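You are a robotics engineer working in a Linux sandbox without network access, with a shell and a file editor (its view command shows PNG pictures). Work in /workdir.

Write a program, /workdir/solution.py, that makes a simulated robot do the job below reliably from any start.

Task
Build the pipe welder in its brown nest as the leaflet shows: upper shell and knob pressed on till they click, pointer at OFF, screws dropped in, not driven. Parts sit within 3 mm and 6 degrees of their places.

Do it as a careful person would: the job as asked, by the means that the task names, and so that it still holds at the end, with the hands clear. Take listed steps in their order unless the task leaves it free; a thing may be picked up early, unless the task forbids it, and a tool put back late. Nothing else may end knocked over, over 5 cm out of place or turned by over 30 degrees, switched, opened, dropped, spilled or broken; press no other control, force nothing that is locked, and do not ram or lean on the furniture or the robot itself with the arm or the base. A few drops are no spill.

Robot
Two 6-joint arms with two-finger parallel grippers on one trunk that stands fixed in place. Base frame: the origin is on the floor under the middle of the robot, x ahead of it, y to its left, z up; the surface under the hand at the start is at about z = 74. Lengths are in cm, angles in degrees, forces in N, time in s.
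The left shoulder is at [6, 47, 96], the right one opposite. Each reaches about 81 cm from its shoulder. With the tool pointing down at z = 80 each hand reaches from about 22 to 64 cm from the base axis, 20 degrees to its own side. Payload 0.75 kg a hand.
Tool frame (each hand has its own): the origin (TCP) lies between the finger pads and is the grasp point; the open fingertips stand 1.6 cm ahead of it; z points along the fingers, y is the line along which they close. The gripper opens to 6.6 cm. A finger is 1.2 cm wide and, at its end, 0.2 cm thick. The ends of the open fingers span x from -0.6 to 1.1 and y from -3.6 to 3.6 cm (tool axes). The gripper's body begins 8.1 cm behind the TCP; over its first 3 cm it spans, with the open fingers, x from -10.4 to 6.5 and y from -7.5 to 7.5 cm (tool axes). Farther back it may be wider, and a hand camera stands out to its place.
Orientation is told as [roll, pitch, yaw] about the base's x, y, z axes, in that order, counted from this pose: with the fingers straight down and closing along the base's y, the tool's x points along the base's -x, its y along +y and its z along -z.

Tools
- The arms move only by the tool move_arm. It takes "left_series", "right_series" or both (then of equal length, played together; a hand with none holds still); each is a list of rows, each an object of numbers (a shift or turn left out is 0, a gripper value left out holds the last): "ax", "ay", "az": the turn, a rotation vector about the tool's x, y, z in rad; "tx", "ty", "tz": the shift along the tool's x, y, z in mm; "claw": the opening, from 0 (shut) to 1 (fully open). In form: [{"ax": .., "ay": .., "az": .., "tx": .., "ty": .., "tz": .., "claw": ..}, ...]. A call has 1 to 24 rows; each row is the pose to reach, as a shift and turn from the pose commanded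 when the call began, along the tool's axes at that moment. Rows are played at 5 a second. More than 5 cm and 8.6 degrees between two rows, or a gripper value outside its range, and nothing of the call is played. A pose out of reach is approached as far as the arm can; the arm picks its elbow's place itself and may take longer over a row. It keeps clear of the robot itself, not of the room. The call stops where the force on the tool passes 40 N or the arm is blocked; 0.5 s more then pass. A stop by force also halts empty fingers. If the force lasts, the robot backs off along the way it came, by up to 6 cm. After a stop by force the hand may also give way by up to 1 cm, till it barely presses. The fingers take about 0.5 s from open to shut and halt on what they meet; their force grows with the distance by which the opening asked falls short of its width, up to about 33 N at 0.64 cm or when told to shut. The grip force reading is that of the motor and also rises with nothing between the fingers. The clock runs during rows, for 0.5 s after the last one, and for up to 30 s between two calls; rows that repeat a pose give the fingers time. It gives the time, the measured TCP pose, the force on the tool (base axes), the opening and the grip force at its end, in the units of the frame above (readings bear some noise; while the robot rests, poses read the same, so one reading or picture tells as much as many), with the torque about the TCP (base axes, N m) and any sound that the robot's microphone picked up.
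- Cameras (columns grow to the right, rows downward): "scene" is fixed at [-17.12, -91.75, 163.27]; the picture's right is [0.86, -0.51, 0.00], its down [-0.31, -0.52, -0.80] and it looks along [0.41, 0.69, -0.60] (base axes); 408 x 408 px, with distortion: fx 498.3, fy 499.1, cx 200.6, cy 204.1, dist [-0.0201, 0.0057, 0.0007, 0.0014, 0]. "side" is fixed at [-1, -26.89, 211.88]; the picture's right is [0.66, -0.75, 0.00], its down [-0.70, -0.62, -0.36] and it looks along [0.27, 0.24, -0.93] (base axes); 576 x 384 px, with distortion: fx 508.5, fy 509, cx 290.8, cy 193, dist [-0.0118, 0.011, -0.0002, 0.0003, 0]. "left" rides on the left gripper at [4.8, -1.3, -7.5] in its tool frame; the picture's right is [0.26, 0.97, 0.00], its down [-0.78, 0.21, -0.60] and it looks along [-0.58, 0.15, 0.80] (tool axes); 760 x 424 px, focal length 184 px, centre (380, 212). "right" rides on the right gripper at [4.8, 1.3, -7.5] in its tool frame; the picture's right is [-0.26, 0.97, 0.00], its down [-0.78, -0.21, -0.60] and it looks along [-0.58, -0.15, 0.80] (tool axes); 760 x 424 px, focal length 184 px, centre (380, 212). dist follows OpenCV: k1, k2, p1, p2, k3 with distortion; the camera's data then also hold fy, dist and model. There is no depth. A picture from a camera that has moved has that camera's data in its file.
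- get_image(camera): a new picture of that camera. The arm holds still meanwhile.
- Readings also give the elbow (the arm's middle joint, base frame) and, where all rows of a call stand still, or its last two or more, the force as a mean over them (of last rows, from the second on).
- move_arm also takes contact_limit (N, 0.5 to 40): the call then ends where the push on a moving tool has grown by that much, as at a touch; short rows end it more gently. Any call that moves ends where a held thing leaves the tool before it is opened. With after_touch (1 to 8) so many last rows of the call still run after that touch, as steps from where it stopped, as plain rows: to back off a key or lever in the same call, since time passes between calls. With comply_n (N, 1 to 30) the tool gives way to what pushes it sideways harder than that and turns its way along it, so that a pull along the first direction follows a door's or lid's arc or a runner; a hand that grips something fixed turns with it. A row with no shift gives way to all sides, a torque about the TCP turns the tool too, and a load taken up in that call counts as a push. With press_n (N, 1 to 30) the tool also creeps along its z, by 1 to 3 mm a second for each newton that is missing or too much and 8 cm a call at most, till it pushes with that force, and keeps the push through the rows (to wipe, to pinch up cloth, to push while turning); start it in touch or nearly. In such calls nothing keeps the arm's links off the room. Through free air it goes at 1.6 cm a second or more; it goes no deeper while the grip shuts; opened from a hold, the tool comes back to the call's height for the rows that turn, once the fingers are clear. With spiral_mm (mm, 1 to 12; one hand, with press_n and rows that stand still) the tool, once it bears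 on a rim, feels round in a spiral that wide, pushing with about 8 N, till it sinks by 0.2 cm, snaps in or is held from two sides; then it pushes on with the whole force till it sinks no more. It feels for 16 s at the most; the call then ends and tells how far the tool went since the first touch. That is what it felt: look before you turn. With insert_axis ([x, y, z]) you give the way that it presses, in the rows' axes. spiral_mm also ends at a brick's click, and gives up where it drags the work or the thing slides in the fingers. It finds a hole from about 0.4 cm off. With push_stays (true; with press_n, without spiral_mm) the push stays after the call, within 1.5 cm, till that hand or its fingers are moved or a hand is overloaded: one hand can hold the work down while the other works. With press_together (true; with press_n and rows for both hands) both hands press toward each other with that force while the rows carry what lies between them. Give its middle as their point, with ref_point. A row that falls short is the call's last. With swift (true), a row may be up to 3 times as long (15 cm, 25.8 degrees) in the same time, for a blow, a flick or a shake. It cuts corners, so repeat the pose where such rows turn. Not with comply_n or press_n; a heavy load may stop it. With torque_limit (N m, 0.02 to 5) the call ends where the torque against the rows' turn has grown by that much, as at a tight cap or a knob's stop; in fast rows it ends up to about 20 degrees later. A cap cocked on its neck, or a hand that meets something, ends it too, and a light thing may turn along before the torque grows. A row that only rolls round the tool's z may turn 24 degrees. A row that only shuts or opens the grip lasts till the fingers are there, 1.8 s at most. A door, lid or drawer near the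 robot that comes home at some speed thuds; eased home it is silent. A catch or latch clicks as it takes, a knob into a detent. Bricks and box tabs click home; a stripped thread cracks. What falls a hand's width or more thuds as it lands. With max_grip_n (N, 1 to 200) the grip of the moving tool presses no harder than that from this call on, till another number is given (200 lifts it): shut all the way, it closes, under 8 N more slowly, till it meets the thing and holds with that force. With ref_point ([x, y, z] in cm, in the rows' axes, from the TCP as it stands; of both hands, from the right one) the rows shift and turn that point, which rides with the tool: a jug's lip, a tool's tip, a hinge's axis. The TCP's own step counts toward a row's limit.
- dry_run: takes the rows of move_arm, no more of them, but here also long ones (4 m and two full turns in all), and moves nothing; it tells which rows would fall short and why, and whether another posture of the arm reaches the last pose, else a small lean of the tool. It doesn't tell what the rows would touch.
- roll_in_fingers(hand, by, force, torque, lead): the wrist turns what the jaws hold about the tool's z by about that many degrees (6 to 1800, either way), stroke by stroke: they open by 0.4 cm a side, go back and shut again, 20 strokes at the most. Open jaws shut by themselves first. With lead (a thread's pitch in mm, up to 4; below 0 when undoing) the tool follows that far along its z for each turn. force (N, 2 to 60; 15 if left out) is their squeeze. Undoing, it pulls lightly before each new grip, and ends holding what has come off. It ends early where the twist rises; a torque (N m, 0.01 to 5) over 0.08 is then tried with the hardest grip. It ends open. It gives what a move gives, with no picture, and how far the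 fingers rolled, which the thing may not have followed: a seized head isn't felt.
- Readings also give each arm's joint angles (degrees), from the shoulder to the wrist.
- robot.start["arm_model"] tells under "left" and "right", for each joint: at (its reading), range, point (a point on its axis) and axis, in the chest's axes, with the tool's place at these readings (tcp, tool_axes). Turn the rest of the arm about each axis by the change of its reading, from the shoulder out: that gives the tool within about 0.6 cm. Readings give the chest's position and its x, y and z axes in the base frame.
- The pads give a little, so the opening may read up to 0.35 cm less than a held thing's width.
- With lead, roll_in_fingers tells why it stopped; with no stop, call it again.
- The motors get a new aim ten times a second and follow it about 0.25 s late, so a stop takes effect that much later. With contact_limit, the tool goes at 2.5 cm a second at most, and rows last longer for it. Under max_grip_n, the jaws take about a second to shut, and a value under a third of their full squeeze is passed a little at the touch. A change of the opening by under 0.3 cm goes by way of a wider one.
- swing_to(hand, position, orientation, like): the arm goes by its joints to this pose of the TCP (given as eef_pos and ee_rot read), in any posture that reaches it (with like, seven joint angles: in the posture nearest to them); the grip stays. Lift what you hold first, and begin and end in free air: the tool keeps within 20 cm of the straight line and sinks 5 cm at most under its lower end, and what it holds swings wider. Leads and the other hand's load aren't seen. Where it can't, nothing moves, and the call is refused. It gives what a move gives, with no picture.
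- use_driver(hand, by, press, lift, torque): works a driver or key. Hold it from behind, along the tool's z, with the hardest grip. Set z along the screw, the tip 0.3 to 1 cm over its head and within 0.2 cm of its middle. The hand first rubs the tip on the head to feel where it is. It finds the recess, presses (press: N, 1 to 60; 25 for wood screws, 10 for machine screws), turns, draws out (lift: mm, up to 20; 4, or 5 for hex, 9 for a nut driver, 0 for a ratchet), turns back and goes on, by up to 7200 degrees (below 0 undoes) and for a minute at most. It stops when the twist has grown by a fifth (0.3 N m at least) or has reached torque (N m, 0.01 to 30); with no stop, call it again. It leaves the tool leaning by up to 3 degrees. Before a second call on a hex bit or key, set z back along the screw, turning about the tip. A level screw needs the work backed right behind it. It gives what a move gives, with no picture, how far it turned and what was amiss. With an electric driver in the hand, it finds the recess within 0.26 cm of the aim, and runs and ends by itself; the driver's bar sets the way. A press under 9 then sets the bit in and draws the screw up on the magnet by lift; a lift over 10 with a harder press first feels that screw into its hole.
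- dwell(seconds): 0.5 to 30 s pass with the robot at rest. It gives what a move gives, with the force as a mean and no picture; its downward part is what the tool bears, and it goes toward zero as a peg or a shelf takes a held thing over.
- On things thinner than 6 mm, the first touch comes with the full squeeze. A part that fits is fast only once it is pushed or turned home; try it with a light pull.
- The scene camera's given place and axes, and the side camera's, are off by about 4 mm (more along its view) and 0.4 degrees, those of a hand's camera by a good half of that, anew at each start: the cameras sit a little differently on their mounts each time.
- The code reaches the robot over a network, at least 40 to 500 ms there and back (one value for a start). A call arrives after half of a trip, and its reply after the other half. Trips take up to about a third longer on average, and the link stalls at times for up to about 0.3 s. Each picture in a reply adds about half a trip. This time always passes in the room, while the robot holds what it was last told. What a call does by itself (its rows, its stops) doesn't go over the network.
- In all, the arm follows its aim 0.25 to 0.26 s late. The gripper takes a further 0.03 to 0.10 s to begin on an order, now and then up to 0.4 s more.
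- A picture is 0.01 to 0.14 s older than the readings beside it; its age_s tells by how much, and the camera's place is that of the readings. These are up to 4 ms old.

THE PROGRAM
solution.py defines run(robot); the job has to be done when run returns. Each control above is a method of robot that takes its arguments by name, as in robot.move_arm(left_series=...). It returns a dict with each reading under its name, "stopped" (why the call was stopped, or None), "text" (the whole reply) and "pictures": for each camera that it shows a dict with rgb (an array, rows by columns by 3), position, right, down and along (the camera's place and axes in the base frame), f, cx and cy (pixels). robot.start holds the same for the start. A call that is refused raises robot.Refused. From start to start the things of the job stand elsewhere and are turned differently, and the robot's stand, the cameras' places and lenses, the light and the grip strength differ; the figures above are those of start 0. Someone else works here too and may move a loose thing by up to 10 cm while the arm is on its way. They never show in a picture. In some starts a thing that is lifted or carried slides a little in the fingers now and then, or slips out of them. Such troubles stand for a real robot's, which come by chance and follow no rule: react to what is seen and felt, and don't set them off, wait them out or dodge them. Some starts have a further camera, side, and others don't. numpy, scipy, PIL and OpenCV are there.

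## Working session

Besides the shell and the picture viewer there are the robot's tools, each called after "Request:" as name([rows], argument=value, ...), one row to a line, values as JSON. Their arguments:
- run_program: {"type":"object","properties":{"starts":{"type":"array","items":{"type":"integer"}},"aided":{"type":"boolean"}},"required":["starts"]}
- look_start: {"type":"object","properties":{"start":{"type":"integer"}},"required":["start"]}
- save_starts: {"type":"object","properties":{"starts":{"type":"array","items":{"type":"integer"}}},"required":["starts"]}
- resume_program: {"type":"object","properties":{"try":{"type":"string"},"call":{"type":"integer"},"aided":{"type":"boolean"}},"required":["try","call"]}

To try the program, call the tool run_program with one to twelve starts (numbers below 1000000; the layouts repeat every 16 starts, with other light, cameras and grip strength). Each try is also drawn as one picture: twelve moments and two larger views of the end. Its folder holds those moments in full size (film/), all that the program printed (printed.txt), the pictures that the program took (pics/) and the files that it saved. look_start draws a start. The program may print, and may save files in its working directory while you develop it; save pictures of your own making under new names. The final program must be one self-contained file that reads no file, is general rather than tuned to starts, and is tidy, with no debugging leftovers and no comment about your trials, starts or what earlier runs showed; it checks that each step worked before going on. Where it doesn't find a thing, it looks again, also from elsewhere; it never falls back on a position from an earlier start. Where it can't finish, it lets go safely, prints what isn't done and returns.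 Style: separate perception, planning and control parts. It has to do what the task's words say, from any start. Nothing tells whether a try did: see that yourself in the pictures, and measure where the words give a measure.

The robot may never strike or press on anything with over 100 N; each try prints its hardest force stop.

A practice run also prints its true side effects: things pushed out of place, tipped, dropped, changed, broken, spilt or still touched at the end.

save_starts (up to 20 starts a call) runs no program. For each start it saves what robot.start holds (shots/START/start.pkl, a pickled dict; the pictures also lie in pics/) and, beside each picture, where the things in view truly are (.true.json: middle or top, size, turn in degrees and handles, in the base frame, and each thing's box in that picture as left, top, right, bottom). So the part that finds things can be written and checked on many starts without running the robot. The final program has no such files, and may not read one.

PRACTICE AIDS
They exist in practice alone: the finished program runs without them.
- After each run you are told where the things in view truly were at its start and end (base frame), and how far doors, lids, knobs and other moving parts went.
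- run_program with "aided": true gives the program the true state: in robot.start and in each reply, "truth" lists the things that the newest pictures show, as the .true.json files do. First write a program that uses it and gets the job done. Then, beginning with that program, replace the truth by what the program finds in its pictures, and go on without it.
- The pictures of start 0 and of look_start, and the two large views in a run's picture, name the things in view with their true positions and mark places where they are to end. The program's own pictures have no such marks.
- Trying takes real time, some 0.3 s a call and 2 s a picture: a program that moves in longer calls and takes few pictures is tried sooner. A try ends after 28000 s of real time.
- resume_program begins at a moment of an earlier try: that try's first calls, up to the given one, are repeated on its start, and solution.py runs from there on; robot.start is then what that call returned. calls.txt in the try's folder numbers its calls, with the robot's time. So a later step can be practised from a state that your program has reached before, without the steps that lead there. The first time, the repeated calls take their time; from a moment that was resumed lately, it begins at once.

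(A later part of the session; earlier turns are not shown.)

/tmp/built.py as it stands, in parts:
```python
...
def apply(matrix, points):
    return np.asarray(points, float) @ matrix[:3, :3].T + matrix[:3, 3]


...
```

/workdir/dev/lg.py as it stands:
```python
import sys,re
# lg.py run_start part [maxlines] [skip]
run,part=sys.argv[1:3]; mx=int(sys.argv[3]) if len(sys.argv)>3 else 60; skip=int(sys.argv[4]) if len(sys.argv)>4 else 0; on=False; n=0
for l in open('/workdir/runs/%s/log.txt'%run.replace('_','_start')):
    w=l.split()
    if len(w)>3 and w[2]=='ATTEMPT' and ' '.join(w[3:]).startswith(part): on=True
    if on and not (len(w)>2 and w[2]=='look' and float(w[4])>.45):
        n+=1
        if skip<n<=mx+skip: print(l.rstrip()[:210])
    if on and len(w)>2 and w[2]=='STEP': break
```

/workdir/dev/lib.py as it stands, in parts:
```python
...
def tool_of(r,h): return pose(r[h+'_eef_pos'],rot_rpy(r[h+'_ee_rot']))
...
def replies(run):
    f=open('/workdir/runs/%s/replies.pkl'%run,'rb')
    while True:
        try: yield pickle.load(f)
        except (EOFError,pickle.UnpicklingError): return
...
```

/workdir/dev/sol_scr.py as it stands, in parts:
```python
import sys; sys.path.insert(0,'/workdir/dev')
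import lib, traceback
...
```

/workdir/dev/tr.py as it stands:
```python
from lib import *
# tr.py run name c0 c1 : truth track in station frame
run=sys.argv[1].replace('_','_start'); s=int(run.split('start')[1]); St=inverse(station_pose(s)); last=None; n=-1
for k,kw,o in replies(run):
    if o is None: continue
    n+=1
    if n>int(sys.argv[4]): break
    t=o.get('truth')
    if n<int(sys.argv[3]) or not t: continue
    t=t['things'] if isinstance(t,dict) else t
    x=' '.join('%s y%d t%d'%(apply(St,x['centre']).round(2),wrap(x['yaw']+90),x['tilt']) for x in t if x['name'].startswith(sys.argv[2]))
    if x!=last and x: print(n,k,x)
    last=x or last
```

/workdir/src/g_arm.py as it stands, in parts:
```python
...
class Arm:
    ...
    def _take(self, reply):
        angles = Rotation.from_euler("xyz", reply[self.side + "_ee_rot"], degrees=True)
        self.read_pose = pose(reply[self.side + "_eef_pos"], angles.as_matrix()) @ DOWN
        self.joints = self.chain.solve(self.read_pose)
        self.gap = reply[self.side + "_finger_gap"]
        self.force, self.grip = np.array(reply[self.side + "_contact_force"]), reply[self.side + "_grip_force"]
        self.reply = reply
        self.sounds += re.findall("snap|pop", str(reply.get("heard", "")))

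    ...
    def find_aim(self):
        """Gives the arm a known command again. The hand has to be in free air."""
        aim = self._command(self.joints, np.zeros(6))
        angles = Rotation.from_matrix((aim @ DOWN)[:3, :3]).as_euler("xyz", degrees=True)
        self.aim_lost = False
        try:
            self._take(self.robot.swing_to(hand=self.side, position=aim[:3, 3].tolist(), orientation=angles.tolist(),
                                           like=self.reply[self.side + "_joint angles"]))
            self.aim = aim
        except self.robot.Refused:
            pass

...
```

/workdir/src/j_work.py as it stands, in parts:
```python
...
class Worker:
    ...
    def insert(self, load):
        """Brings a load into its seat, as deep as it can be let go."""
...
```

```bash
cd /workdir && cat > /tmp/rows.py <<'E'
import sys; sys.path.insert(0,'/workdir/dev')
from lib import *
run,a,b=sys.argv[1].replace('_','_start'),int(sys.argv[2]),int(sys.argv[3]); n=-1; prev=None
for k,kw,o in replies(run):
    if o is None: continue
    n+=1
    h=[x[:-7] for x in kw if x.endswith('_series')]
    if a<=n<=b and h:
        h=h[0]; r=kw[h+'_series'][-1]; T=tool_of(o,h)
        sh=T[:3,:3]@np.array([r['tx'],r['ty'],r['tz']])/10; ro=np.degrees(T[:3,:3]@np.array([r['ax'],r['ay'],r['az']]))
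        print(n,len(kw[h+'_series']),'cmd',sh.round(2),ro.round(2),'tip',apply(T,TIP).round(2),'J',np.round(o[h+'_joint angles'],1).tolist(),'F',o[h+'_contact_force'],o[h+'_moment'])
    if n>b: break
E
python /tmp/rows.py 031_46 320 327;python /tmp/rows.py 031_46 333 340; python /tmp/rows.py 031_47 395 410
```

```text
320 21 cmd [ -3.54  51.38 -11.49] [  6.5  -15.14  38.45] tip [52.36 -2.68 78.85] J [42.2, 57.9, 0.0, 46.7, 5.2, 57.0, 0.3] F [1.5, 1.3, 1.2] [-0.12, 0.06, 0.02]
322 6 cmd [ 0.21  0.23 -0.85] [ 0.35 -0.39 -0.39] tip [52.63 -2.54 77.93] J [42.2, 59.2, 0.0, 46.0, 5.2, 56.0, 1.0] F [-0.4, 0.6, 1.9] [-0.13, 0.13, 0.02]
323 6 cmd [-0.06 -0.37 -0.49] [-0.02 -0.02  0.01] tip [52.71 -3.06 77.3 ] J [41.8, 59.0, 0.0, 47.7, 5.3, 54.6, 0.4] F [0.2, 0.7, 1.8] [-0.12, 0.09, 0.0]
324 6 cmd [-0.07  0.08  0.09] [-0.05 -0.05  0.02] tip [52.56 -3.05 77.26] J [41.9, 58.9, 0.0, 47.8, 5.3, 54.8, 0.5] F [-2.6, -1.0, 1.5] [-0.09, 0.07, 0.03]
325 1 cmd [0.02 0.13 0.04] [ 0.4  -0.07 -0.  ] tip [52.58 -3.07 77.07] J [41.9, 59.2, 0.0, 47.6, 5.3, 54.9, 0.5] F [-8.6, -8.6, 1.6] [0.1, -0.13, -0.02]
326 1 cmd [ 0.22 -0.33  0.59] [ 0.23 -0.68 -0.1 ] tip [52.38 -3.21 76.51] J [41.8, 59.0, 0.0, 49.2, 5.5, 53.5, 0.1] F [9.7, 9.3, -0.9] [-0.13, 0.02, 0.0]
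327 1 cmd [0. 0. 0.] [0. 0. 0.] tip [52.32 -3.19 76.51] J [41.9, 58.7, 0.0, 49.8, 5.5, 53.0, 0.2] F [10.4, 9.5, -0.5] [-0.05, 0.11, -0.02]
333 13 cmd [ 2.64  2.37 -1.34] [ -0.71 -15.84  44.06] tip [52.56 -2.93 78.86] J [41.9, 57.9, 0.0, 46.5, 5.5, 57.3, 0.3] F [1.8, 1.1, 2.3] [-0.14, 0.1, 0.03]
335 6 cmd [-0.04  0.49 -0.85] [ 0.3  -0.42 -0.04] tip [52.74 -2.56 77.89] J [42.0, 59.6, 0.0, 45.3, 5.3, 56.5, 0.6] F [2.4, 1.0, 1.7] [-0.07, 0.11, 0.01]
336 6 cmd [-0.15 -0.35 -0.44] [-0.07 -0.06  0.03] tip [52.63 -3.   77.22] J [41.9, 59.0, 0.0, 47.8, 5.2, 54.7, 0.3] F [2.1, 1.1, 2.1] [-0.06, 0.09, -0.01]
337 6 cmd [-0.03  0.08  0.14] [ 0.02  0.02 -0.01] tip [52.55 -2.98 77.49] J [41.9, 58.5, 0.0, 48.2, 5.3, 54.6, 0.3] F [2.3, 1.0, 2.6] [-0.14, 0.03, 0.01]
338 1 cmd [ 0.06  0.1  -0.13] [ 0.31 -0.18 -0.  ] tip [52.42 -3.09 76.95] J [41.9, 59.0, 0.0, 48.3, 5.3, 54.5, 0.3] F [-7.8, -6.4, 1.8] [0.02, -0.14, -0.01]
339 1 cmd [ 0.03 -0.31  0.63] [ 0.24 -0.61  0.13] tip [52.27 -3.23 76.48] J [41.9, 58.8, 0.0, 49.5, 5.5, 53.4, -0.1] F [9.6, 8.6, 0.0] [-0.14, 0.03, 0.05]
340 1 cmd [0. 0. 0.] [0. 0. 0.] tip [52.21 -3.18 76.51] J [42.0, 58.4, 0.0, 50.3, 5.5, 52.7, -0.1] F [9.6, 9.1, -1.1] [-0.04, 0.12, -0.01]
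395 9 cmd [ 7.89  7.65 -6.08] [1.48 2.6  0.42] tip [57.81  5.87 78.11] J [37.1, 60.1, 0.0, 44.9, 5.3, 51.8, -14.3] F [2.2, -0.9, 1.3] [0.14, 0.11, 0.01]
397 6 cmd [ 0.11 -0.54 -0.72] [-0.39 -0.71 -0.03] tip [57.97  5.58 77.05] J [37.3, 61.9, 0.0, 43.5, 5.3, 51.4, -14.1] F [-5.3, 3.6, 1.6] [0.02, 0.11, 0.0]
398 6 cmd [-0.14  0.26 -0.35] [ 0.05 -0.04 -0.02] tip [58.    5.81 76.99] J [37.1, 61.1, 0.0, 45.4, 5.2, 49.7, -14.5] F [1.7, -1.3, 1.9] [0.07, 0.13, 0.0]
399 6 cmd [-0.11  0.01 -0.18] [0. 0. 0.] tip [57.77  6.   76.51] J [37.1, 61.2, 0.0, 45.8, 5.3, 49.9, -14.6] F [-4.8, 4.5, 1.4] [0.07, 0.12, 0.03]
400 1 cmd [ 0.06 -0.17  0.07] [-0.52 -0.18  0.01] tip [57.83  5.88 76.61] J [37.1, 61.2, 0.0, 45.8, 5.5, 49.5, -14.6] F [-6.1, 3.0, 2.1] [0.08, 0.03, -0.04]
401 1 cmd [ 0.02 -0.08 -0.13] [-0.25 -0.08  0.  ] tip [57.99  5.66 76.69] J [37.1, 61.2, 0.0, 45.8, 5.9, 48.8, -14.7] F [-0.1, 0.2, 2.2] [0.14, 0.09, -0.02]
402 1 cmd [-0.15  0.15 -0.09] [ 0.46  0.46 -0.  ] tip [57.78  5.76 76.35] J [37.1, 61.2, 0.0, 46.3, 5.9, 48.7, -14.7] F [-1.7, 1.4, 1.6] [-0.04, 0.02, -0.06]
403 1 cmd [0.18 0.06 0.69] [-0.8  -0.87  0.09] tip [57.61  5.93 75.9 ] J [37.1, 61.2, 0.0, 47.2, 5.9, 48.1, -14.8] F [7.9, -5.7, -0.2] [0.14, 0.08, -0.01]
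404 1 cmd [0. 0. 0.] [0. 0. 0.] tip [57.65  5.9  75.92] J [37.1, 61.2, 0.0, 47.3, 5.9, 47.9, -14.8] F [7.3, -5.8, 0.4] [0.12, 0.11, -0.05]
405 3 cmd [0.04 0.01 1.05] [-0.44 -0.57  0.01] tip [57.48  6.07 76.14] J [37.1, 60.1, 0.0, 49.1, 6.0, 47.0, -14.9] F [11.9, -8.2, -4.5] [0.1, 0.1, -0.04]
406 1 cmd [ 0.17 -0.16  0.11] [-0.52 -0.53  0.  ] tip [57.59  6.03 76.17] J [37.1, 60.0, 0.0, 49.3, 6.0, 46.5, -14.9] F [9.5, -6.9, -3.5] [0.17, 0.14, 0.0]
407 1 cmd [ 0.06 -0.11  0.4 ] [-0.31 -0.15  0.01] tip [57.55  6.05 76.19] J [37.1, 60.0, 0.0, 49.2, 6.0, 46.6, -14.9] F [2.7, -1.4, -5.0] [-0.1, -0.14, -0.04]
408 1 cmd [ 0.09 -0.13  0.42] [-0.38 -0.25  0.01] tip [57.72  5.84 76.81] J [37.0, 59.5, 0.0, 49.1, 6.4, 46.5, -15.0] F [6.8, -4.9, -3.2] [0.08, 0.06, -0.01]
409 1 cmd [-0.07  0.06  0.3 ] [ 0.23  0.26 -0.  ] tip [57.71  5.83 77.18] J [37.0, 59.2, 0.0, 49.1, 6.4, 46.9, -15.0] F [6.5, -5.2, -4.3] [-0.07, -0.11, 0.02]
410 6 cmd [0.   0.15 2.01] [-0.2  -0.46  0.19] tip [57.68  5.96 78.88] J [37.0, 57.1, 0.0, 49.9, 6.1, 48.0, -14.7] F [1.3, -1.9, -4.4] [-0.07, -0.16, -0.01]
```

```bash
cd /workdir && cat dev/st3.py; python dev/lg.py 031_48 "screw 1" 20 | cut -c1-160; python /tmp/tr.py 031_48 354 360 | cut -c1-170; python /tmp/tr.py 031_46 408 420 | cut -c1-170;  python /tmp/tr.py 031_47 545 557 | cut -c1-170; cat /tmp/pk.py
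```

```text
from lib import *
import lib
LOG['f']=open('/dev/null','w'); LOG['pics']=False
class Done(BaseException): pass
ctx={}
o_send=Arm._send
def send(arm,*a,**k):
    o_send(arm,*a,**k); wk=ctx['wk']; f=sys._getframe(1); names=[]
    while f: names.append(f.f_code.co_name); f=f.f_back
    if 'tool' in ctx and wk.load is None and 'rise' not in names:
        ctx['out'].append('%s%s'%({'home_in':'h','set_gap':'g'}[[n for n in names if n in('home_in','set_gap')][0]],(10*arm.axes_at(ctx['tool'])@(apply(arm.tool,TIP)-apply(ctx['tool'],TIP))).round(1)))
    if wk.load is not None and 'land' in names:
        L=wk.load; ctx['out'].append('%s%sF%.0f'%('H' if 'home_in' in names else 's',(10*arm.axes_at(arm.tool)@(-L.miss()-L.kind.entry*UP)).round(1),arm.force[2]))
Arm._send=send
o_h=Arm.home_in
def hi(arm,tool,*a,**k):
    if ctx['wk'].load is None: ctx['tool']=tool
    return o_h(arm,tool,*a,**k)
Arm.home_in=hi
o_l=Worker.land
def land(w,L): ctx['out'].append('\n     '); o_l(w,L); raise Done
Worker.land=land
for run in sys.argv[1:]:
    run=run.replace('_','_start')
    for l in open('/workdir/runs/%s/log.txt'%run):
        w=l.split()
        if len(w)>3 and w[2]=='ATTEMPT' and w[3]=='screw' and w[5]=='0':
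            R,wk,name=restore(run,int(w[1][1:])); ctx.clear(); ctx.update(wk=wk,out=[])
            try: wk.advance(name,False)
            except (Mishap,SystemExit,StopIteration,Done) as e: pass
            print(run[-2:],name[-1],re.sub(r'\[ +','[',re.sub(r'(?<=\S) +(?=[-\d])',' ',' '.join(ctx['out']))).replace(' ]',']'))
512 c288 ATTEMPT screw 1 0
512 c288 PLAN screw 1 left 0.55 24 0 True 13.35
522 c291 measure screw 1 0.44 41 [0.1 -0.0 0.0|-0.0 0.0 -0.0] #60
530 c297 near screw 1 1.60 [-0.02 -0.04 0.05] -0.50
531 c298 grip screw 1 0.48 16.50 -0.40
539 c306 out [0.01 0.08 1.33] [9.20 -7.00 -4.20] 0.48 16.30
543 c309 rod 0.48 [0.00 -0.03] 1.42 1.08 #61
546 c311 measure upper shell 0.56 217 [-0.2 0.3 -0.2|0.0 0.0 -0.1] #62
554 c319 TRY screw 1 IN [-0.25 -0.60] (0.5 -0.2 -6.5 F2)
554 c320 hole [-0.03 -0.11] 1.03 0.48 (0.5 -0.2 -6.5 F2) #63
557 c322 down (1.4 0.7 -12.5 F4)
559 c324 open 1.75 1.76 0.10 0.60
562 c327 standing screw 1 sc 0.4 q -0.06 sup 0.25 [0.1 0.0 0.1|0.0 0.1 0.0] False #64
562 c327 ATTEMPT screw 1 1
570 c331 standing screw 1 sc 0.4 q 0.11 sup 0.33 [-1.9 1.7 0.0|7.3 6.7 0.0] True #65
570 c331 MISHAP no hand can take the screw 1 as it lies
570 c331 ATTEMPT screw 1 2
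581 c336 standing screw 1 sc 0.5 q 0.13 sup 0.32 [0.1 -0.1 0.2|0.2 0.1 0.0] True #66
581 c336 TRUTH screw 1 [0.15 0.06 -0.04] yaw -1 tilt 0
581 c336 STEP screw 1 True cpu 57.40
354 get_image
355 move 607.4 [44.15 -1.84 82.06] gap 0.44 grip 13.9 F [0.4, -0.3, 0.8] [([44.4, -1.2, 80.9], 3)] 
356 get_image
357 move 609.6 [44.24 -1.92 81.5 ] gap 0.44 grip 13.1 F [1.8, -0.8, 3.3] [([44.5, -1.3, 80.3], 4)] 
358 move 611.5 [43.96 -1.83 81.32] gap 0.44 grip 13.2 F [0.7, -0.7, 2.2] [([44.3, -1.3, 80.2], 8)] 
359 move 612.4 [43.96 -1.83 81.3 ] gap 0.44 grip 14.0 F [-2.6, 4.1, 5.3] [([44.3, -1.3, 80.1], 8)] 
360 move 613.5 [43.96 -1.85 81.33] gap 0.44 grip 13.3 F [5.6, -6.7, -3.5] [([44.3, -1.3, 80.2], 8)] 
408 move 595.6 [33.42 -5.64 81.93] gap 0.44 grip 12.9 F [-0.4, -0.8, 2.1] [([34.0, -5.1, 81.5], 14)] 
409 get_image
410 move 597.5 [33.54 -5.61 81.06] gap 0.44 grip 12.6 F [-2.3, 6.0, 1.0] [([34.1, -5.1, 80.6], 14)] 
411 move 599.2 [33.69 -5.68 81.52] gap 0.44 grip 12.7 F [-0.9, 2.4, 2.6] [([34.3, -5.1, 81.1], 13)] 
412 move 601.0 [33.75 -5.51 81.14] gap 0.44 grip 13.3 F [-0.9, -0.9, 2.3] [([34.3, -5.0, 80.7], 13)] 
413 move 601.7 [33.74 -5.55 81.09] gap 0.44 grip 13.5 F [0.2, -1.6, 2.5] [([34.3, -5.0, 80.6], 13)] 
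414 move 602.5 [33.71 -5.51 80.9 ] gap 0.44 grip 13.1 F [0.3, -1.1, 2.6] [([34.3, -5.0, 80.4], 13)] 
415 move 603.2 [33.54 -5.45 80.58] gap 0.44 grip 12.4 F [-0.7, 2.2, 2.7] [([34.1, -4.9, 80.1], 14)] 
416 move 604.0 [33.55 -5.45 80.57] gap 0.44 grip 13.0 F [-0.9, 2.2, 4.2] [([34.1, -4.9, 80.1], 14)] 
417 move 604.7 [33.57 -5.46 80.57] gap 0.44 grip 12.6 F [-1.2, 1.9, 4.4] [([34.2, -4.9, 80.1], 15)] 
418 move 605.5 [33.64 -5.5  80.52] gap 0.44 grip 12.5 F [0.0, 0.5, 4.6] [([34.2, -4.9, 80.1], 16)] 
419 move 606.7 [33.3  -5.36 79.95] gap 0.22 grip 0.1 F [-1.3, 0.4, 0.2] [([32.3, -6.1, 76.1], 65)] stopped in row 3 (left hand): 
420 move 608.3 [33.66 -6.03 82.75] gap 0.22 grip 0.1 F [-0.2, -0.1, -3.7] [([30.3, -6.3, 74.2], 86)] 
545 get_image
546 move 869.5 [39.43  0.43 81.53] gap 0.42 grip 12.3 F [1.3, -1.0, 2.0] [([39.3, -0.2, 81.4], 7)] 
547 get_image
548 move 871.5 [39.63  0.34 80.94] gap 0.42 grip 12.2 F [-0.6, 1.6, 0.8] [([39.5, -0.2, 80.8], 6)] 
549 move 873.3 [39.5   0.54 80.72] gap 0.42 grip 12.2 F [-1.1, 0.7, 1.5] [([39.4, -0.1, 80.6], 7)] 
550 move 874.1 [39.52  0.49 80.69] gap 0.42 grip 12.3 F [0.2, -0.4, 1.9] [([39.4, -0.1, 80.6], 6)] 
551 move 874.9 [39.52  0.47 80.63] gap 0.42 grip 12.1 F [-0.1, 0.1, 1.9] [([39.4, -0.2, 80.5], 6)] 
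552 move 875.7 [39.68  0.51 80.53] gap 0.42 grip 12.2 F [0.7, -1.7, 2.3] [([39.5, -0.1, 80.4], 6)] 
553 move 876.5 [39.53  0.61 80.35] gap 0.42 grip 12.3 F [1.4, -0.8, 0.8] [([39.4, 0.0, 80.3], 7)] 
554 move 877.3 [39.48  0.64 80.25] gap 0.42 grip 12.0 F [1.0, -1.1, 2.5] [([39.3, 0.0, 80.1], 7)] 
555 move 879.0 [39.48  0.68 80.11] gap 0.23 grip 2.2 F [-1.7, 5.0, 1.0] [([39.4, -0.1, 80.1], 11)] stopped in row 1 (left hand): 
556 move 879.9 [39.64  0.41 80.91] gap 0.07 grip 0.0 F [-0.3, 0.4, 1.3] [([39.9, -0.6, 79.6], 46)] stopped in row 2 (left hand): 
557 move 881.3 [39.75  0.17 82.36] gap 0.07 grip 0.1 F [-0.4, -0.1, -3.2] [([39.9, -0.6, 79.6], 46)] 
import sys; sys.path.insert(0,'/workdir/dev')
from lib import *
ims=[]
for a in sys.argv[1:]:
    run,c=a.split(':'); run=run.replace('_','_start'); n=-1
    for k,kw,o in replies(run):
        if o is None: continue
        n+=1
        if n==int(c):
            p=o['pictures'][kw['camera']]; rgb=p['rgb']; cx=380+(28 if kw['camera']=='left' else -28)*0
            ims.append(label(cv2.resize(rgb[90:250,300:460],None,fx=3,fy=3,interpolation=cv2.INTER_CUBIC)[::-1,::-1],a)); break
save(tile(ims,3))
```

```bash
cd /workdir && cat src/h_plan.py src/i_look.py
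```

```text
# ======================================================================================
# Planning: grasps, and ways to bring a part to its seat
# ======================================================================================


def finger_points(gap):
    """Points on the fingers, in the tool's frame."""
    points = []
    for rise in np.r_[np.arange(0, 2.5, 0.2), np.arange(2.5, 7.1, 0.75)]:
        inner, outer = gap / 2 + FINGER_TAPER * rise, gap / 2 + 0.2 + 0.43 * min(rise, 5.6)
        xs = np.linspace(-0.13 - 0.365 * rise, 0.84 + (0.2 if rise < 5 else 0.3) * rise, 5 + int(rise))
        points += [(x, sign * y, TIP_Z - rise) for x in xs for y in (inner, outer) for sign in (-1, 1)]
    return np.array(points)


BODY_POINTS = np.array([(x, y, z) for z in (-8.1, -11.1, -15.0) for x, half in (
    (-10.4, 3.0), (-8.0, 3.0), (-5.5, 3.0), (-3.0, 7.5), (0.0, 7.5), (3.0, 7.5), (4.8, 3.5), (6.5, 3.5))
                        for y in np.linspace(-half, half, 7)])
BODY_GUARD = np.array([(9.1, 0, -9), (-6, 0, -9)] + [(x, side * y, -9) for side in (-1, 1)
                                                     for x, y in ((0, 10.7), (7, 7.5), (-4.5, 7.5))])
STAND_EDGE = 15.2
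BENCH_EDGE = -19.0
LEANS = (0, 8, -8, 16, -16, 24, -24, 32, -32, 40, -38, 46, -44, 52)
OPENING, LETTING_GO = 0.9, 0.36
DETOUR = 20.0


class Grasp:
    """A way to hold a part: hand is the tool's pose in the part's frame, bite the point's offset from the fingertips."""

    def __init__(self, cost, point, yaw, width, lean, bite, spare):
        self.cost, self.point, self.width, self.lean, self.spare = cost, np.array(point, float), width, lean, spare
        self.hand = pose(point) @ turn("z", yaw - 90) @ DOWN @ turn("y", -lean) @ pose(-TIP - bite)

    def gap(self, twist=0.0):
        """The opening with which the fingers come down."""
        return min(self.width + OPENING + abs(twist) / 40, FULL_GAP)

    def twisted(self, place, twist):
        """The pose into which the closing fingers turn a part."""
        pivot = apply(place, self.point)
        return pose(pivot) @ turn("z", twist) @ pose(-pivot) @ place


def grasps_of(kind, upright=True):
    leans = LEANS if upright else LEANS + (90, -90, 70, -70, 110, -110, 136, -136, 128, -128, 142, -142)
    if kind.screw and upright:
        leans = [lean for lean in leans if lean >= 0]
    return [Grasp(3 * rank + 12 * back + kind.big * max(0, abs(lean) - 20) + 30 * (kind.screw and lean < 16),
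                  point, yaw + flip, width, lean, kind.bite + back * UP, rank >= len(kind.grips))
            for rank, (point, yaw, width) in enumerate(kind.grips + kind.spare) for flip in (0, 180) for lean in leans
            for back in ((0,) if upright else (0, 0.2, 0.35))]


def tool_lean(tool):
    return 180 - lean_of(tool)


class Judge:
    """Rates poses of a hand among the things on the bench. Lower is better; None means impossible."""

    def __init__(self, relief):
        self.relief = relief
        self._fingers = {}

    def fingers_room(self, tool, gap, margin):
        gap = round(gap, 1)
        if gap not in self._fingers:
            self._fingers[gap] = finger_points(gap)
        return self.relief.room(apply(tool, self._fingers[gap]), margin)

    def widest(self, tool, width):
        """How wide there is room to open the fingers round a part."""
        spare = next((spare for spare in (1.2, 0.9, 0.7, 0.5) if self.fingers_room(tool, width + spare, 0.1) > 0), LETTING_GO)
        return min(width + spare, FULL_GAP)

    def opening(self, tool, least):
        """The opening with which the fingers best come down round a part."""
        spare = next((spare for spare in (0.9, 0.6, 0.3) if self.fingers_room(tool, least + spare, 0.4) > 0), 0)
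        return min(least + spare, FULL_GAP)

    def reach(self, arm, tool, lift):
        chain = arm.chain
        if chain.stretch(tool) < -4:
            return None
        for height in (lift, 0):
            joints = arm.calibration.joints(shifted(tool, height * UP))
            read = chain.forward(joints)
            if not chain.reaches(read, 0.7) or apply(read, BODY_GUARD)[:, 0].min() < STAND_EDGE:
                return None
        return (4 * max(0.0, 2.5 - chain.stretch(read)) + 1.5 * max(0.0, joints[1] - 65)
                + 0.2 * max(0.0, abs(joints[5]) - 140) + 0.5 * max(0.0, 30 - joints[4]))

    def hand(self, arm, tool, gap, lift, sink=0.0):
        """sink: how much higher than planned the hand may let go."""
        if tool[2, 2] > -0.56 or abs(tool[2, 1]) > 0.45:
            return None
        cost = self.reach(arm, tool, lift)
        if cost is None or self.relief.room(apply(tool, BODY_POINTS), 0.6) < 0.3:
            return None
        for margin, penalty in ((0.4, 0), (0.2, 4), (0.1, 10), (0.0, 25)):
            if self.fingers_room(tool, gap, margin) + sink > 0.02:
                return cost + penalty + 40 * abs(tool[2, 1])
        return None

    def best(self, arm, hand, places, gap, lift, lean_cost, sink=0.0):
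        """The cost and the best of some poses of a part that look alike."""
        rated = []
        for place in places:
            tool = place @ hand
            cost = self.hand(arm, tool, gap, lift, sink)
            if cost is not None:
                spun = abs(arm.chain.solve(tool)[5])
                rated.append((cost + lean_cost * tool_lean(tool) + 0.01 * spun, place))
        return min(rated, key=lambda item: item[0]) if rated else (None, None)

    def vantage(self, arm, point, distance, slope, spun, gap):
        """A free pose from which the camera has a point in view; slope tells how obliquely."""
        bearing = arm.chain.bearing(point)
        options = itertools.product(range(-20, 57, 4), range(-90, 91, 15), (0, 3, 6), (0, 2, 4, 6))
        for lean, swivel, farther, outward in sorted(options, key=lambda item: np.abs(item) @ (0.1, 0.05, 0.7, 0.7)):
            tool = turn("z", bearing) @ turn("y", -lean) @ turn("z", spun + swivel) @ DOWN
            aim = [4.8 - slope * (distance + farther), 0, distance + farther - 7.5]
            tool = shifted(tool, point + [outward, 0, 0] - apply(tool, aim))
            cost = self.reach(arm, tool, 0)
            if cost is not None and cost < 3 and self.relief.room(apply(tool, BODY_POINTS), 1.5) > 1.5 and \
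                    self.fingers_room(tool, gap, 1.0) > 1:
                return tool
        return None

    def pressing(self, arms, point):
        """The arm and the pose with which shut fingertips best press on a point, or None."""
        rated = []
        for arm, lean in itertools.product(arms, LEANS[:9]):
            hand = Grasp(0, (0, 0, 0.5 * abs(np.sin(np.radians(lean)))), 0, 0, lean, 0, False).hand
            cost, place = self.best(arm, hand, [flat_pose(*point, yaw) for yaw in range(0, 360, 20)], 0, 3.0, 0.5, 0.2)
            if cost is not None:
                rated.append((cost, arm, place @ hand))
        return min(rated, key=lambda item: item[0])[1:] if rated else None


class Move:
    """One pick and place: the arm, the grasp, and the part's pose before and after.

    twist: how far the closing fingers turn the part.
    """

    def __init__(self, cost, arm, grasp, start, twist, goal=None, to_seat=False):
        self.cost, self.arm, self.grasp, self.start, self.twist = cost, arm, grasp, start, twist
        self.goal, self.to_seat = goal, to_seat

    def ending(self, cost, goal, to_seat):
        return Move(self.cost + cost, self.arm, self.grasp, self.start, self.twist, goal, to_seat)


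def cheapest(moves):
    return min((move for move in moves if move is not None), key=lambda move: move.cost, default=None)


class Planner:
    """Finds the next move for a part: straight to its seat, or to a free spot from which that is easier.

    Grasps like those that have failed count as dearer.
    """

    def __init__(self, scene, arms, name, failed=()):
        self.scene, self.arms, self.name, self.kind = scene, arms, name, KINDS[name]
        self.judge = Judge(scene.relief(without=[name]))
        self.place = scene.places[name]
        self.grasps = grasps_of(self.kind, lean_of(self.place) < 45)
        for grasp, other in itertools.product(self.grasps, failed):
            grasp.cost += (other.width == grasp.width) * (10 if abs(other.lean - grasp.lean) < 10 else 5)
        seats = [scene.seat(name) @ twist for twist in self.kind.alike()]
        self.endings = []
        for arm, grasp in itertools.product(arms, self.grasps):
            cost, goal = self.judge.best(arm, grasp.hand, seats, grasp.width + LETTING_GO, self.kind.entry + 1.5, 0.35,
                                         self.kind.drop if self.kind.screw else min(0.3, self.kind.entry / 2))
            if cost is not None and not (grasp.spare and self.kind.stands):
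                self.endings.append((cost + 2 * DETOUR * grasp.spare, arm, grasp, goal))
        self.endings.sort(key=lambda item: item[0] + item[2].cost)

    def pick(self, arm, grasp, place, twists=(0,)):
        for twist in twists:
            starts = [place @ alike for alike in self.kind.alike(True)]
            turned = [grasp.twisted(start, twist) for start in starts] if twist else starts
            cost, best = self.judge.best(arm, grasp.hand, turned, grasp.gap(twist), 3.0, 0.2)
            if cost is not None:
                start = next(start for start, other in zip(starts, turned) if other is best)
                return Move(cost + grasp.cost + abs(twist), arm, grasp, start, twist)
        return None

    def picks(self, place, count, twists=(0,)):
        moves = [self.pick(arm, grasp, place, twists) for arm, grasp in itertools.product(self.arms, self.grasps)]
        return sorted(filter(None, moves), key=lambda move: move.cost)[:count]

    def put(self, picks, spots):
        """The best move that sets the part down in one of some poses."""
        rated = [(pick, self.judge.best(pick.arm, pick.grasp.hand, spots, pick.grasp.gap(), 3.0, 0.2)) for pick in picks]
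        return cheapest(pick.ending(cost + DETOUR, spot, False) for pick, (cost, spot) in rated if cost is not None)

    def direct(self, place):
        best = None
        for cost, arm, grasp, goal in self.endings:
            if best is not None and cost + grasp.cost >= best.cost:
                break
            pick = self.pick(arm, grasp, place)
            best = cheapest([best, pick and pick.ending(cost, goal, True)])
        return best

    def free_spots(self, side, near):
        """Poses of the part on one of its sides, on level ground with room round them, nearest to a point first."""
        kind, relief = self.kind, self.judge.relief
        side = shifted(side, -apply(side, kind.middle) * [1, 1, 0] - apply(side, kind.skin)[:, 2].min() * UP)
        body = np.unique(np.round(apply(side, kind.skin) * [2, 2, 0]) / 2, axis=0)
        base = body * (0.6 if kind.big else 2.0)
        grid = np.array(list(itertools.product(np.arange(-36, 39, 2.0), np.arange(-15, 12, 2.0), [0.0])))
        grid[:, 2] = relief.height(apply(self.scene.station, grid), 0.0)[0]
        for x, y, level in grid[np.argsort(np.linalg.norm(apply(self.scene.station, grid) - near, axis=1))]:
            for yaw in range(0, 360, 30) if level < 1.1 else ():
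                spot = flat_pose(x, y, level, yaw)
                points, spot = apply(spot, body), self.scene.station @ spot
                if points[:, 1].min() > BENCH_EDGE + 1 and points[:, 0].max() < 40 and \
                        relief.room(apply(spot, body), 0.8 if kind.big else 1.8) > -0.1 and \
                        relief.height(apply(spot, base), 0.0)[0].min() > level - 0.1:
                    yield spot @ side

    def detour(self, to_beat, twists=(0,)):
        """The best move to an upright pose from which the part can go to its seat."""
        picks = self.picks(self.place, None, twists)
        picks = [pick for pick in picks if abs(pick.grasp.lean) < 56][:14]
        if not picks or not self.endings:
            return None
        best, floor = None, DETOUR + picks[0].cost + self.endings[0][0]
        for count, spot in enumerate(self.free_spots(pose(), self.place[:3, 3]) if floor < to_beat else ()):
            way = 0.05 * length(spot[:3, 3] - self.place[:3, 3]) + 0.01 * count
            if floor + way + 2 >= to_beat:
                break
            move = self.put(picks, [spot])
            onward = self.direct(spot) if move is not None and move.cost + way < to_beat else None
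            if onward is not None and move.cost + onward.cost + way < to_beat:
                best, to_beat = move, move.cost + onward.cost + way
        return best

    def turn_round(self):
        """A move that lays a fallen part so that it can then be stood up, or taken to its seat."""
        picks = self.picks(self.place, 30)
        sides = [side for side, _ in self.kind.sides() if 45 < lean_of(side) < 135]
        if lean_of(self.place) < 135:
            sides = [min(sides, key=lambda side: length(side[2, :3] - self.place[2, :3]))]
        if self.kind.turns == ROUND:
            sides = [side @ alike for side in sides for alike in self.kind.alike()[::2]]
        standing = [grasp for grasp in self.grasps if 36 < abs(grasp.lean) < 56]
        for side in sides if picks else ():
            handy = picks[0].arm.chain.shoulder * [1, 0.6, 0] + [32, 0, BENCH_Z]
            for spot in itertools.islice(self.free_spots(side, handy), 240):
                move = self.put(picks, [spot])
                if move is not None and not self.kind.stands:
                    if self.direct(spot):
                        return move
                elif move is not None:
                    onward = filter(None, (self.pick(move.arm, grasp, spot) for grasp in standing))
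                    upright = [shifted(turn("z", yaw), apply(spot, self.kind.middle) * [1, 1, 0]
                                       + apply(spot, self.kind.skin)[:, 2].min() * UP) for yaw in range(0, 360, 30)]
                    if self.put(list(onward), upright):
                        return move
        return None

    def put_back(self, move, held):
        """A move that stands a held part on the bench, with the hand turned as it was meant to be if need be."""
        for hand in (inverse(held), move.grasp.hand):
            for spot in itertools.islice(self.free_spots(pose(), self.place[:3, 3]), 600):
                if self.judge.hand(move.arm, spot @ hand, move.grasp.gap(), 3.0) is not None:
                    return Move(0, move.arm, move.grasp, self.place, 0, spot @ hand @ held)
        return Move(0, move.arm, move.grasp, self.place, 0, move.start @ move.grasp.hand @ held)

    def next_move(self):
        if not self.kind.stands:
            return self.direct(self.place) or (self.turn_round() if lean_of(self.place) > 45 else None)
        if lean_of(self.place) > 45:
            return self.detour(np.inf) or self.turn_round()
        direct = self.direct(self.place)
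        return self.detour(np.inf if direct is None else direct.cost) or direct or self.detour(np.inf, (14, -14, 28, -28))
# ======================================================================================
# The job: looking round
# ======================================================================================

CRUISE = BENCH_Z + 8.0
PARKED = {"left": flat_pose(28, 45, 100, -5) @ DOWN, "right": flat_pose(28, -45, 100, 5) @ DOWN}
OUTER_SIDE = {"left": -1, "right": 1}
ROUNDS = {"left": [(-12, -11), (-27, -11), (-42, -11), (-42, 3), (-28, 10), (-13, 8)],
          "right": [(5, -11), (20, -11), (35, -11), (35, 3), (20, 3), (4, 3), (4, 15), (19, 16), (35, 15), (31, 26)]}


class Lookout:
    """Takes the hands' cameras round, and keeps the scene up to date."""

    def __init__(self, robot):
        self.robot, self.sounds = robot, []
        self.arms = [Arm(robot, side, self.sounds) for side in ("left", "right")]
        self.scene, self.active = None, None

    def use(self, arm):
        """Parks the other arm."""
        for other in self.arms:
            if other is not arm and self.active is not arm:
                self.park(other)
        self.active = arm

    def park(self, arm):
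        if length((arm.tool - PARKED[arm.side])[:3, 3]) > 4:
            arm.travel(PARKED[arm.side], cruise=CRUISE + 3)

    def look(self, arm, load=None):
        """A view from a hand's camera, placed by the station."""
        picture, view = arm.look()
        if load is None and arm.camera.mount_views < 4 and arm.gap > 1:
            arm.camera.learn_mount(picture, arm.gap)
            view = arm.camera.view(picture, arm.gap)
        view.bare = view.hidden
        if load is not None:
            view.cover(load.kind.shape.moved(view.tool @ load.held), 5)
        scene = self.scene
        others = join([BENCH_TOP.moved(scene.station)] + scene.solids([load.name] if load else []))
        fit = arm.camera.locate(view, STATION, scene.station, others)
        view.placed = fit.support > 0.4
        note("look", arm.side, "%.2f" % fit.support, fit.count, difference(arm.calibration.tool(view.joints), view.tool))
        return view

    def visit(self, arm, point, distance, slope=0.14, spun=0.0, gap=FULL_GAP):
        """A list with the view of a point from a distance; it is empty if the arm can't get there."""
        tool = Judge(self.scene.relief()).vantage(arm, point, distance, slope, spun, gap)
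        if tool is None:
            return []
        self.use(arm)
        arm.travel(tool, gap, CRUISE)
        return [self.look(arm)]

    def find_station(self):
        """Finds the station with the fixed cameras, or else with those of the hands."""
        pictures = self.robot.start["pictures"]
        fixed = [camera for camera in pictures if camera not in OUTER_SIDE]
        station, match = find_station([pictures[camera] for camera in fixed])
        if match < 0.25:
            for arm in self.arms:
                self.park(arm)
            station, match = find_station([self.robot.get_image(camera=camera)["pictures"][camera] for camera in pictures])
        if match < 0.15:
            raise Mishap("the nest isn't in sight")
        self.scene = Scene(station)

    def calibrate(self, arm):
        """Shows a hand's camera the station from several sides."""
        side = OUTER_SIDE[arm.side]
        arm.camera.learn_mount(self.robot.start["pictures"][arm.side], arm.gap)
        for attempt in range(3):
            views = []
            for x, y, distance, spun, gap in ((9, 0, 28, 0, FULL_GAP), (9, -2, 21, 50, 4), (18, 0, 18, -50, 2.5),
                                              (9, 2, 17, -100 * side, 1.5)):
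                point = apply(self.scene.station, [side * x, y - 3 * attempt, 1])
                views += self.visit(arm, point, distance, spun=spun + 20 * attempt, gap=gap)
            if sum(view.placed for view in views) >= 3:
                return views
            arm.calibration.forget()
        raise Mishap("the %s camera doesn't make out the station" % arm.side)

    def make_round(self, arm, points):
        return [view for x, y in points
                for view in self.visit(arm, apply(self.scene.station, [x, y, 1]), 21, spun=25 * OUTER_SIDE[arm.side])]

    def prepare(self):
        """Finds the station, the leaflet and the parts."""
        self.find_station()
        views = []
        for arm in self.arms:
            views += self.calibrate(arm) + self.make_round(arm, ROUNDS[arm.side][:6])
        self.scene.leaflet = find_leaflet(views, self.scene.station)
        views += self.make_round(self.arms[1], ROUNDS["right"][6:])
        self.take_stock(views, self.scene.loose())

    def take_stock(self, views, names, near=None, reach=0.0):
        found = Stock(self.scene, views, names).take(names, near, reach) if views else {}
        for name, finding in found.items():
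            note("found", name, "sc %.1f q %.2f sup %.2f" % (finding.score, finding.quality, finding.fit.support), apply(inverse(self.scene.station), apply(finding.place, KINDS[name].middle)), "yaw %.0f lean %.0f" % (yaw_of(finding.place), lean_of(finding.place)), fit=finding.fit)
            self.scene.places[name] = finding.place
        return found

    def arms_near(self, point):
        """Both arms, the handier one first."""
        return sorted(self.arms, key=lambda arm: length(point - arm.chain.shoulder) - 8 * (arm is self.active))

    def inspect(self, name):
        """Looks closely at where a part was last seen. Tells whether it is there."""
        scene, kind, point = self.scene, KINDS[name], self.scene.middle(name)
        views = []
        for arm in self.arms_near(point):
            for spun in () if views else sorted((-45, 45), key=lambda angle: abs(angle - arm.joints[5])):
                views += self.visit(arm, point, 19 if kind.big else 14, 0.3 if kind.big else 0.5, spun)
        if not views:
            return False
        standing = next((self.standing(name, views, place) for place in scene.stands(name)
                         if length(apply(place, kind.middle) - point) < 3), None)
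        names = [other for other in LOOK_ALIKE if other in scene.loose()] if name in LOOK_ALIKE else [name]
        found = Stock(scene, views, names).assign(names, point, 0.6 * kind.radius + 1, name)
        for other, finding in found.items():
            note("close", other, "sc %.1f q %.2f sup %.2f" % (finding.score, finding.quality, finding.fit.support), difference(scene.places.get(other, pose()), finding.place), "lean %.0f" % lean_of(finding.place), fit=finding.fit)
            scene.places[other] = finding.place
        if standing and standing.plausible and (name not in found or standing.fit.support > 0.7 * found[name].fit.support):
            scene.places[name] = standing.place
            return True
        return name in found

    def search(self, name, near):
        """Looks for a part round a point, then all over the bench. Tells whether it was found."""
        scene = self.scene
        scene.places.pop(name, None)
        if near is not None:
            x, y, _ = apply(inverse(scene.station), near)
            points = [(x, y)] + [(np.clip(x + dx, -48, 40), np.clip(y + dy, -13, 26)) for dx, dy in circle(0, 0, 8, 4)]
            views = self.make_round(self.arms_near(near)[0], points)
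            names = [other for other in scene.loose()
                     if other not in scene.places or length(scene.middle(other) - near) < 16]
            if name in self.take_stock(views, names, near, 16):
                return True
        views = [view for arm in self.arms for view in self.make_round(arm, ROUNDS[arm.side])]
        return name in self.take_stock(views, scene.loose())

    def locate(self, name, handled):
        """Makes sure of a part's pose. Tells whether it was found."""
        scene, kind = self.scene, KINDS[name]
        if not handled and scene.at_home(name):
            return True
        near = scene.middle(name) if name in scene.places else None
        if near is not None and self.inspect(name):
            return True
        for place in scene.stands(name) if handled else ():
            if near is None or length(apply(place, kind.middle) - near) > 3:
                scene.places[name] = place
                if self.inspect(name):
                    return True
        return any(self.search(name, point) and self.inspect(name) for point in (near, None))

    def measure(self, name, views, place, shift, turning, expected=None):
        """The fit of a part near a pose, give or take a shift and a turn."""
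        kind = KINDS[name]
        middle = apply(place, kind.middle)
        prior = carried(belief(shift, turning), place[:3, 3] - middle)
        reach = int(np.clip(np.max(shift) * 25, 4, 10))
        fit = Fit(views, kind.shape, place, prior, self.scene.backdrop([name], middle), (reach, max(3, reach // 2), 3, 2),
                  3.0 if kind.big else 2.0, expected)
        note("measure", name, "%.2f" % fit.support, fit.count, difference(place, fit.place), fit=fit)
        return fit

    def spot(self, name, views, place):
        """What some views show round a pose of a part, set against all else that is there."""
        kind, scene = KINDS[name], self.scene
        ground = Relief(scene.station, [(BENCH_TOP + STATION).moved(scene.station)] + scene.solids([name]))
        middle = apply(place, kind.middle)
        return Spot(middle, [Evidence(view, ground) for view in views], ground, scene.backdrop([name], middle),
                    kind.radius + 0.3)

    def standing(self, name, views, place):
        """The finding of a part in or over one of its stands, or None if the views don't show that place."""
        spot = self.spot(name, views, place)
        found = spot.standing(name, place) if spot.patches else None
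        note("standing", name, *(["sc %.1f q %.2f sup %.2f" % (found.score, found.quality, found.fit.support), difference(place, found.place), found.plausible] if found else []), fit=found and found.fit)
        return found

    def shows(self, name, view, place):
        """How well a view's colours bear out a part in a pose, from -1 to 1."""
        spot = self.spot(name, [view], place)
        if not spot.patches:
            return 0.0
        explained, _, area = spot.best_shift(KINDS[name], place, np.zeros((1, 3)), 1500, spot.backdrop)
        note("shows", name, "%.2f of %.1f" % (explained / max(area, 0.1), area))
        return explained / max(area, 0.1)

    def find_shell(self, view):
        """Refines the place of what is built so far, by the shell that shows most. It has some play in its nest."""
        scene = self.scene
        name = "upper shell" if "upper shell" in scene.seated else "lower shell"
        fit = self.measure(name, [view], scene.places[name], [0.08, 0.08, 0.04], [0.15, 0.15, 0.7],
                           scene.seat("lower shell") @ KINDS[name].seat)
        if fit.support > 0.25:
            scene.seat_part(name, fit.place)
```

```bash
cd /workdir && python /tmp/tr.py 031_48 289 308 | cut -c1-150; python /tmp/tr.py 031_48 337 355 | cut -c1-150; grep -n "look" runs/031_start48/log.txt | sed -n '/ c29[01] \| c33[78] \| c35[46] /p'; cat dev/st4.py
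```

```text
289 move 517.7 [ 27.54 -45.08  98.69] gap 3.3 grip 0.0 F [4.3, 1.6, 3.4] [([57.7, -5.0, 75.7], 0)] 
290 move 522.4 [57.64  8.42 78.35] gap 2.54 grip 0.0 F [1.7, -0.6, 2.4] [([57.7, 2.0, 75.7], 0)] 
291 get_image
292 move 524.6 [57.76  8.32 77.26] gap 1.64 grip 0.0 F [-5.3, 5.0, 1.4] [([57.7, 9.0, 75.7], 0)] 
293 move 526.5 [57.51  8.46 76.95] gap 1.64 grip 0.1 F [-3.3, 2.9, 2.3] [([57.7, 9.0, 75.7], 0)] 
294 move 527.4 [57.53  8.46 76.72] gap 1.64 grip 0.2 F [-6.4, 5.5, 2.3] [([57.7, 9.0, 75.7], 0)] 
295 move 528.3 [57.76  8.29 76.7 ] gap 1.64 grip 0.1 F [2.3, -1.8, 0.4] [([57.7, 9.0, 75.7], 0)] 
296 move 529.1 [57.57  8.5  76.59] gap 1.64 grip 0.0 F [-0.8, 1.5, 1.8] [([57.7, 9.0, 75.7], 0)] 
297 move 530.0 [57.56  8.48 76.46] gap 1.64 grip 0.1 F [5.9, -3.8, -0.5] [([57.7, 9.0, 75.7], 0)] 
298 move 531.9 [57.51  8.51 76.45] gap 0.48 grip 16.5 F [0.2, 0.0, -0.4] [([57.7, 9.0, 75.8], 2)] 
299 move 533.2 [57.52  8.47 76.87] gap 0.48 grip 15.9 F [9.5, -6.0, -3.9] [([57.7, 9.0, 76.2], 2)] 
300 move 534.1 [57.53  8.46 77.13] gap 0.48 grip 16.4 F [9.2, -7.2, -4.1] [([57.7, 9.0, 76.4], 2)] 
301 move 535.0 [57.26  8.65 77.17] gap 0.48 grip 16.4 F [2.7, -2.0, -4.0] [([57.6, 9.1, 76.5], 9)] 
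302 move 535.9 [57.32  8.62 77.26] gap 0.48 grip 16.5 F [2.6, -2.0, -3.2] [([57.6, 9.1, 76.6], 7)] 
303 move 536.8 [57.64  8.34 77.51] gap 0.46 grip 15.9 F [8.6, -6.7, -4.0] [([57.8, 8.9, 76.8], 2)] 
304 move 537.7 [57.63  8.39 77.53] gap 0.46 grip 16.0 F [5.6, -5.2, -3.5] [([57.8, 9.0, 76.8], 2)] 
305 move 538.5 [57.53  8.5  77.5 ] gap 0.48 grip 16.4 F [6.3, -4.0, -3.4] [([57.7, 9.1, 76.8], 1)] 
306 move 539.4 [57.54  8.51 77.85] gap 0.48 grip 16.3 F [9.2, -7.0, -4.2] [([57.7, 9.1, 77.1], 1)] 
307 move 541.3 [57.5   8.66 79.6 ] gap 0.48 grip 16.6 F [1.0, -0.3, -3.9] [([57.7, 9.2, 78.9], 0)] 
308 move 543.8 [43.99 -1.18 83.8 ] gap 0.48 grip 16.6 F [6.8, -9.2, -2.5] [([44.2, -0.6, 83.2], 1)] 
337 move 586.1 [57.63  5.19 78.11] gap 2.46 grip 0.0 F [1.9, -1.5, 1.5] [([57.7, 5.5, 75.7], 0)] 
338 get_image
339 move 588.3 [57.75  4.99 77.08] gap 1.55 grip 0.1 F [-7.6, 6.2, 1.3] [([57.7, 5.5, 75.7], 0)] 
340 move 590.1 [57.51  5.1  76.86] gap 1.55 grip 0.0 F [-7.4, 6.2, 2.1] [([57.7, 5.5, 75.7], 0)] 
341 move 591.0 [57.78  4.85 76.92] gap 1.55 grip 0.2 F [0.4, -0.4, 1.0] [([57.7, 5.5, 75.7], 0)] 
342 move 591.9 [57.44  5.07 76.62] gap 1.55 grip 0.0 F [-8.6, 6.8, 1.5] [([57.7, 5.5, 75.7], 0)] 
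343 move 592.8 [57.51  5.04 76.64] gap 1.55 grip 0.0 F [0.3, 0.1, 1.1] [([57.7, 5.5, 75.7], 0)] 
344 move 593.7 [57.58  5.01 76.64] gap 1.55 grip 0.1 F [-6.5, 5.0, 2.2] [([57.7, 5.5, 75.7], 0)] 
345 move 594.6 [57.57  5.04 76.45] gap 1.55 grip 0.1 F [-6.8, 5.0, 2.0] [([57.7, 5.5, 75.7], 0)] 
346 move 595.5 [57.67  5.04 76.47] gap 1.55 grip 0.1 F [4.8, -5.0, 0.7] [([57.7, 5.5, 75.7], 0)] 
347 move 597.1 [57.57  4.86 76.43] gap 0.44 grip 13.1 F [4.4, -2.5, 0.5] [([57.7, 5.5, 75.7], 2)] 
348 move 598.4 [57.49  4.91 76.69] gap 0.44 grip 13.4 F [6.8, -4.7, -3.5] [([57.6, 5.5, 76.0], 3)] 
349 move 599.2 [57.58  4.85 77.13] gap 0.44 grip 13.9 F [9.8, -8.0, -3.8] [([57.7, 5.4, 76.4], 2)] 
350 move 600.1 [57.47  4.95 77.19] gap 0.44 grip 13.2 F [4.1, -3.1, -4.5] [([57.6, 5.5, 76.5], 4)] 
351 move 601.0 [57.47  4.96 77.66] gap 0.44 grip 13.3 F [1.0, -0.7, -4.5] [([57.6, 5.5, 77.0], 4)] 
352 move 602.9 [57.41  4.95 79.55] gap 0.44 grip 13.5 F [1.2, -0.7, -4.8] [([57.5, 5.5, 78.8], 3)] 
353 move 605.2 [44.33 -1.33 83.82] gap 0.44 grip 13.6 F [7.5, -9.1, -2.2] [([44.6, -0.7, 83.1], 3)] 
354 get_image
355 move 607.4 [44.15 -1.84 82.06] gap 0.44 grip 13.9 F [0.4, -0.3, 0.8] [([44.4, -1.2, 80.9], 3)] 
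212:522 c291 look left 0.65 799 [-0.1 -0.0 -0.1|0.0 0.0 -0.0] 
241:586 c338 look left 0.56 661 [0.3 0.1 0.2|-0.0 -0.0 0.0] 
246:605 c354 look left 0.67 651 [-0.1 0.1 -0.3|-0.0 0.0 0.0] 
248:607 c356 look left 0.70 658 [0.1 0.0 -0.0|-0.0 0.0 0.0] 
from lib import *
# per screw pick: what closing and lifting do
for run in sorted(glob.glob('/workdir/runs/%s_start*'%sys.argv[1])):
    run=os.path.basename(run); L=[l.split() for l in open('/workdir/runs/%s/log.txt'%run)]; picks={}
    for w in L:
        if len(w)>3 and w[2]=='PLAN' and w[3]=='screw': plan=w
        if len(w)>3 and w[2]=='near' and w[3]=='screw': near=int(w[1][1:])
        if len(w)>3 and w[2]=='grip' and w[3]=='screw': picks[int(w[1][1:])]=(plan,near)
    n=-1; O={}
    want={c+d for c,(p,nr) in picks.items() for d in (-2,-1,0,1,2,3)}
    for k,kw,o in replies(run):
        if o is None: continue
        n+=1
        if n in want: o=dict(o); o.pop('pictures',None); O[n]=o
    for c,(p,near) in picks.items():
        h=p[5]; T=tool_of(O[c],h); tip=apply(T,TIP)
        def sc(o):
            t=o.get('truth'); t=t['things'] if isinstance(t,dict) else t
            return min([x for x in t if x['name']=='shell screw'],key=lambda x:length(x['centre']-tip))
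        y=unit(T[:3,1]*[1,1,0]); A=np.array([np.cross(y,UP)*np.sign(np.cross(y,UP)@T[:3,0]),y,UP])
        a,b,d=sc(O[c-1]),sc(O[c]),sc(O[c+1]); mv=lambda i,j:(10*A@(apply(tool_of(O[j],h),TIP)-apply(tool_of(O[i],h),TIP))).round(1)
        print(run[-2:],p[4],'c%d'%c,'l%2s'%p[7],'drift',mv(near,c),'gap',O[c][h+'_finger_gap'],'grip',O[c][h+'_grip_force'],'tilt',a['tilt'],b['tilt'],'moved',(10*A@(np.array(b['centre'])-a['centre'])).round(0),'F',(A@O[c][h+'_contact_force']).round(0),'| rise',mv(c,c+1),'F',(A@O[c+1][h+'_contact_force']).round(0),'t',d['tilt'],O[c+1][h+'_finger_gap'],O[c+1][h+'_grip_force'])
```

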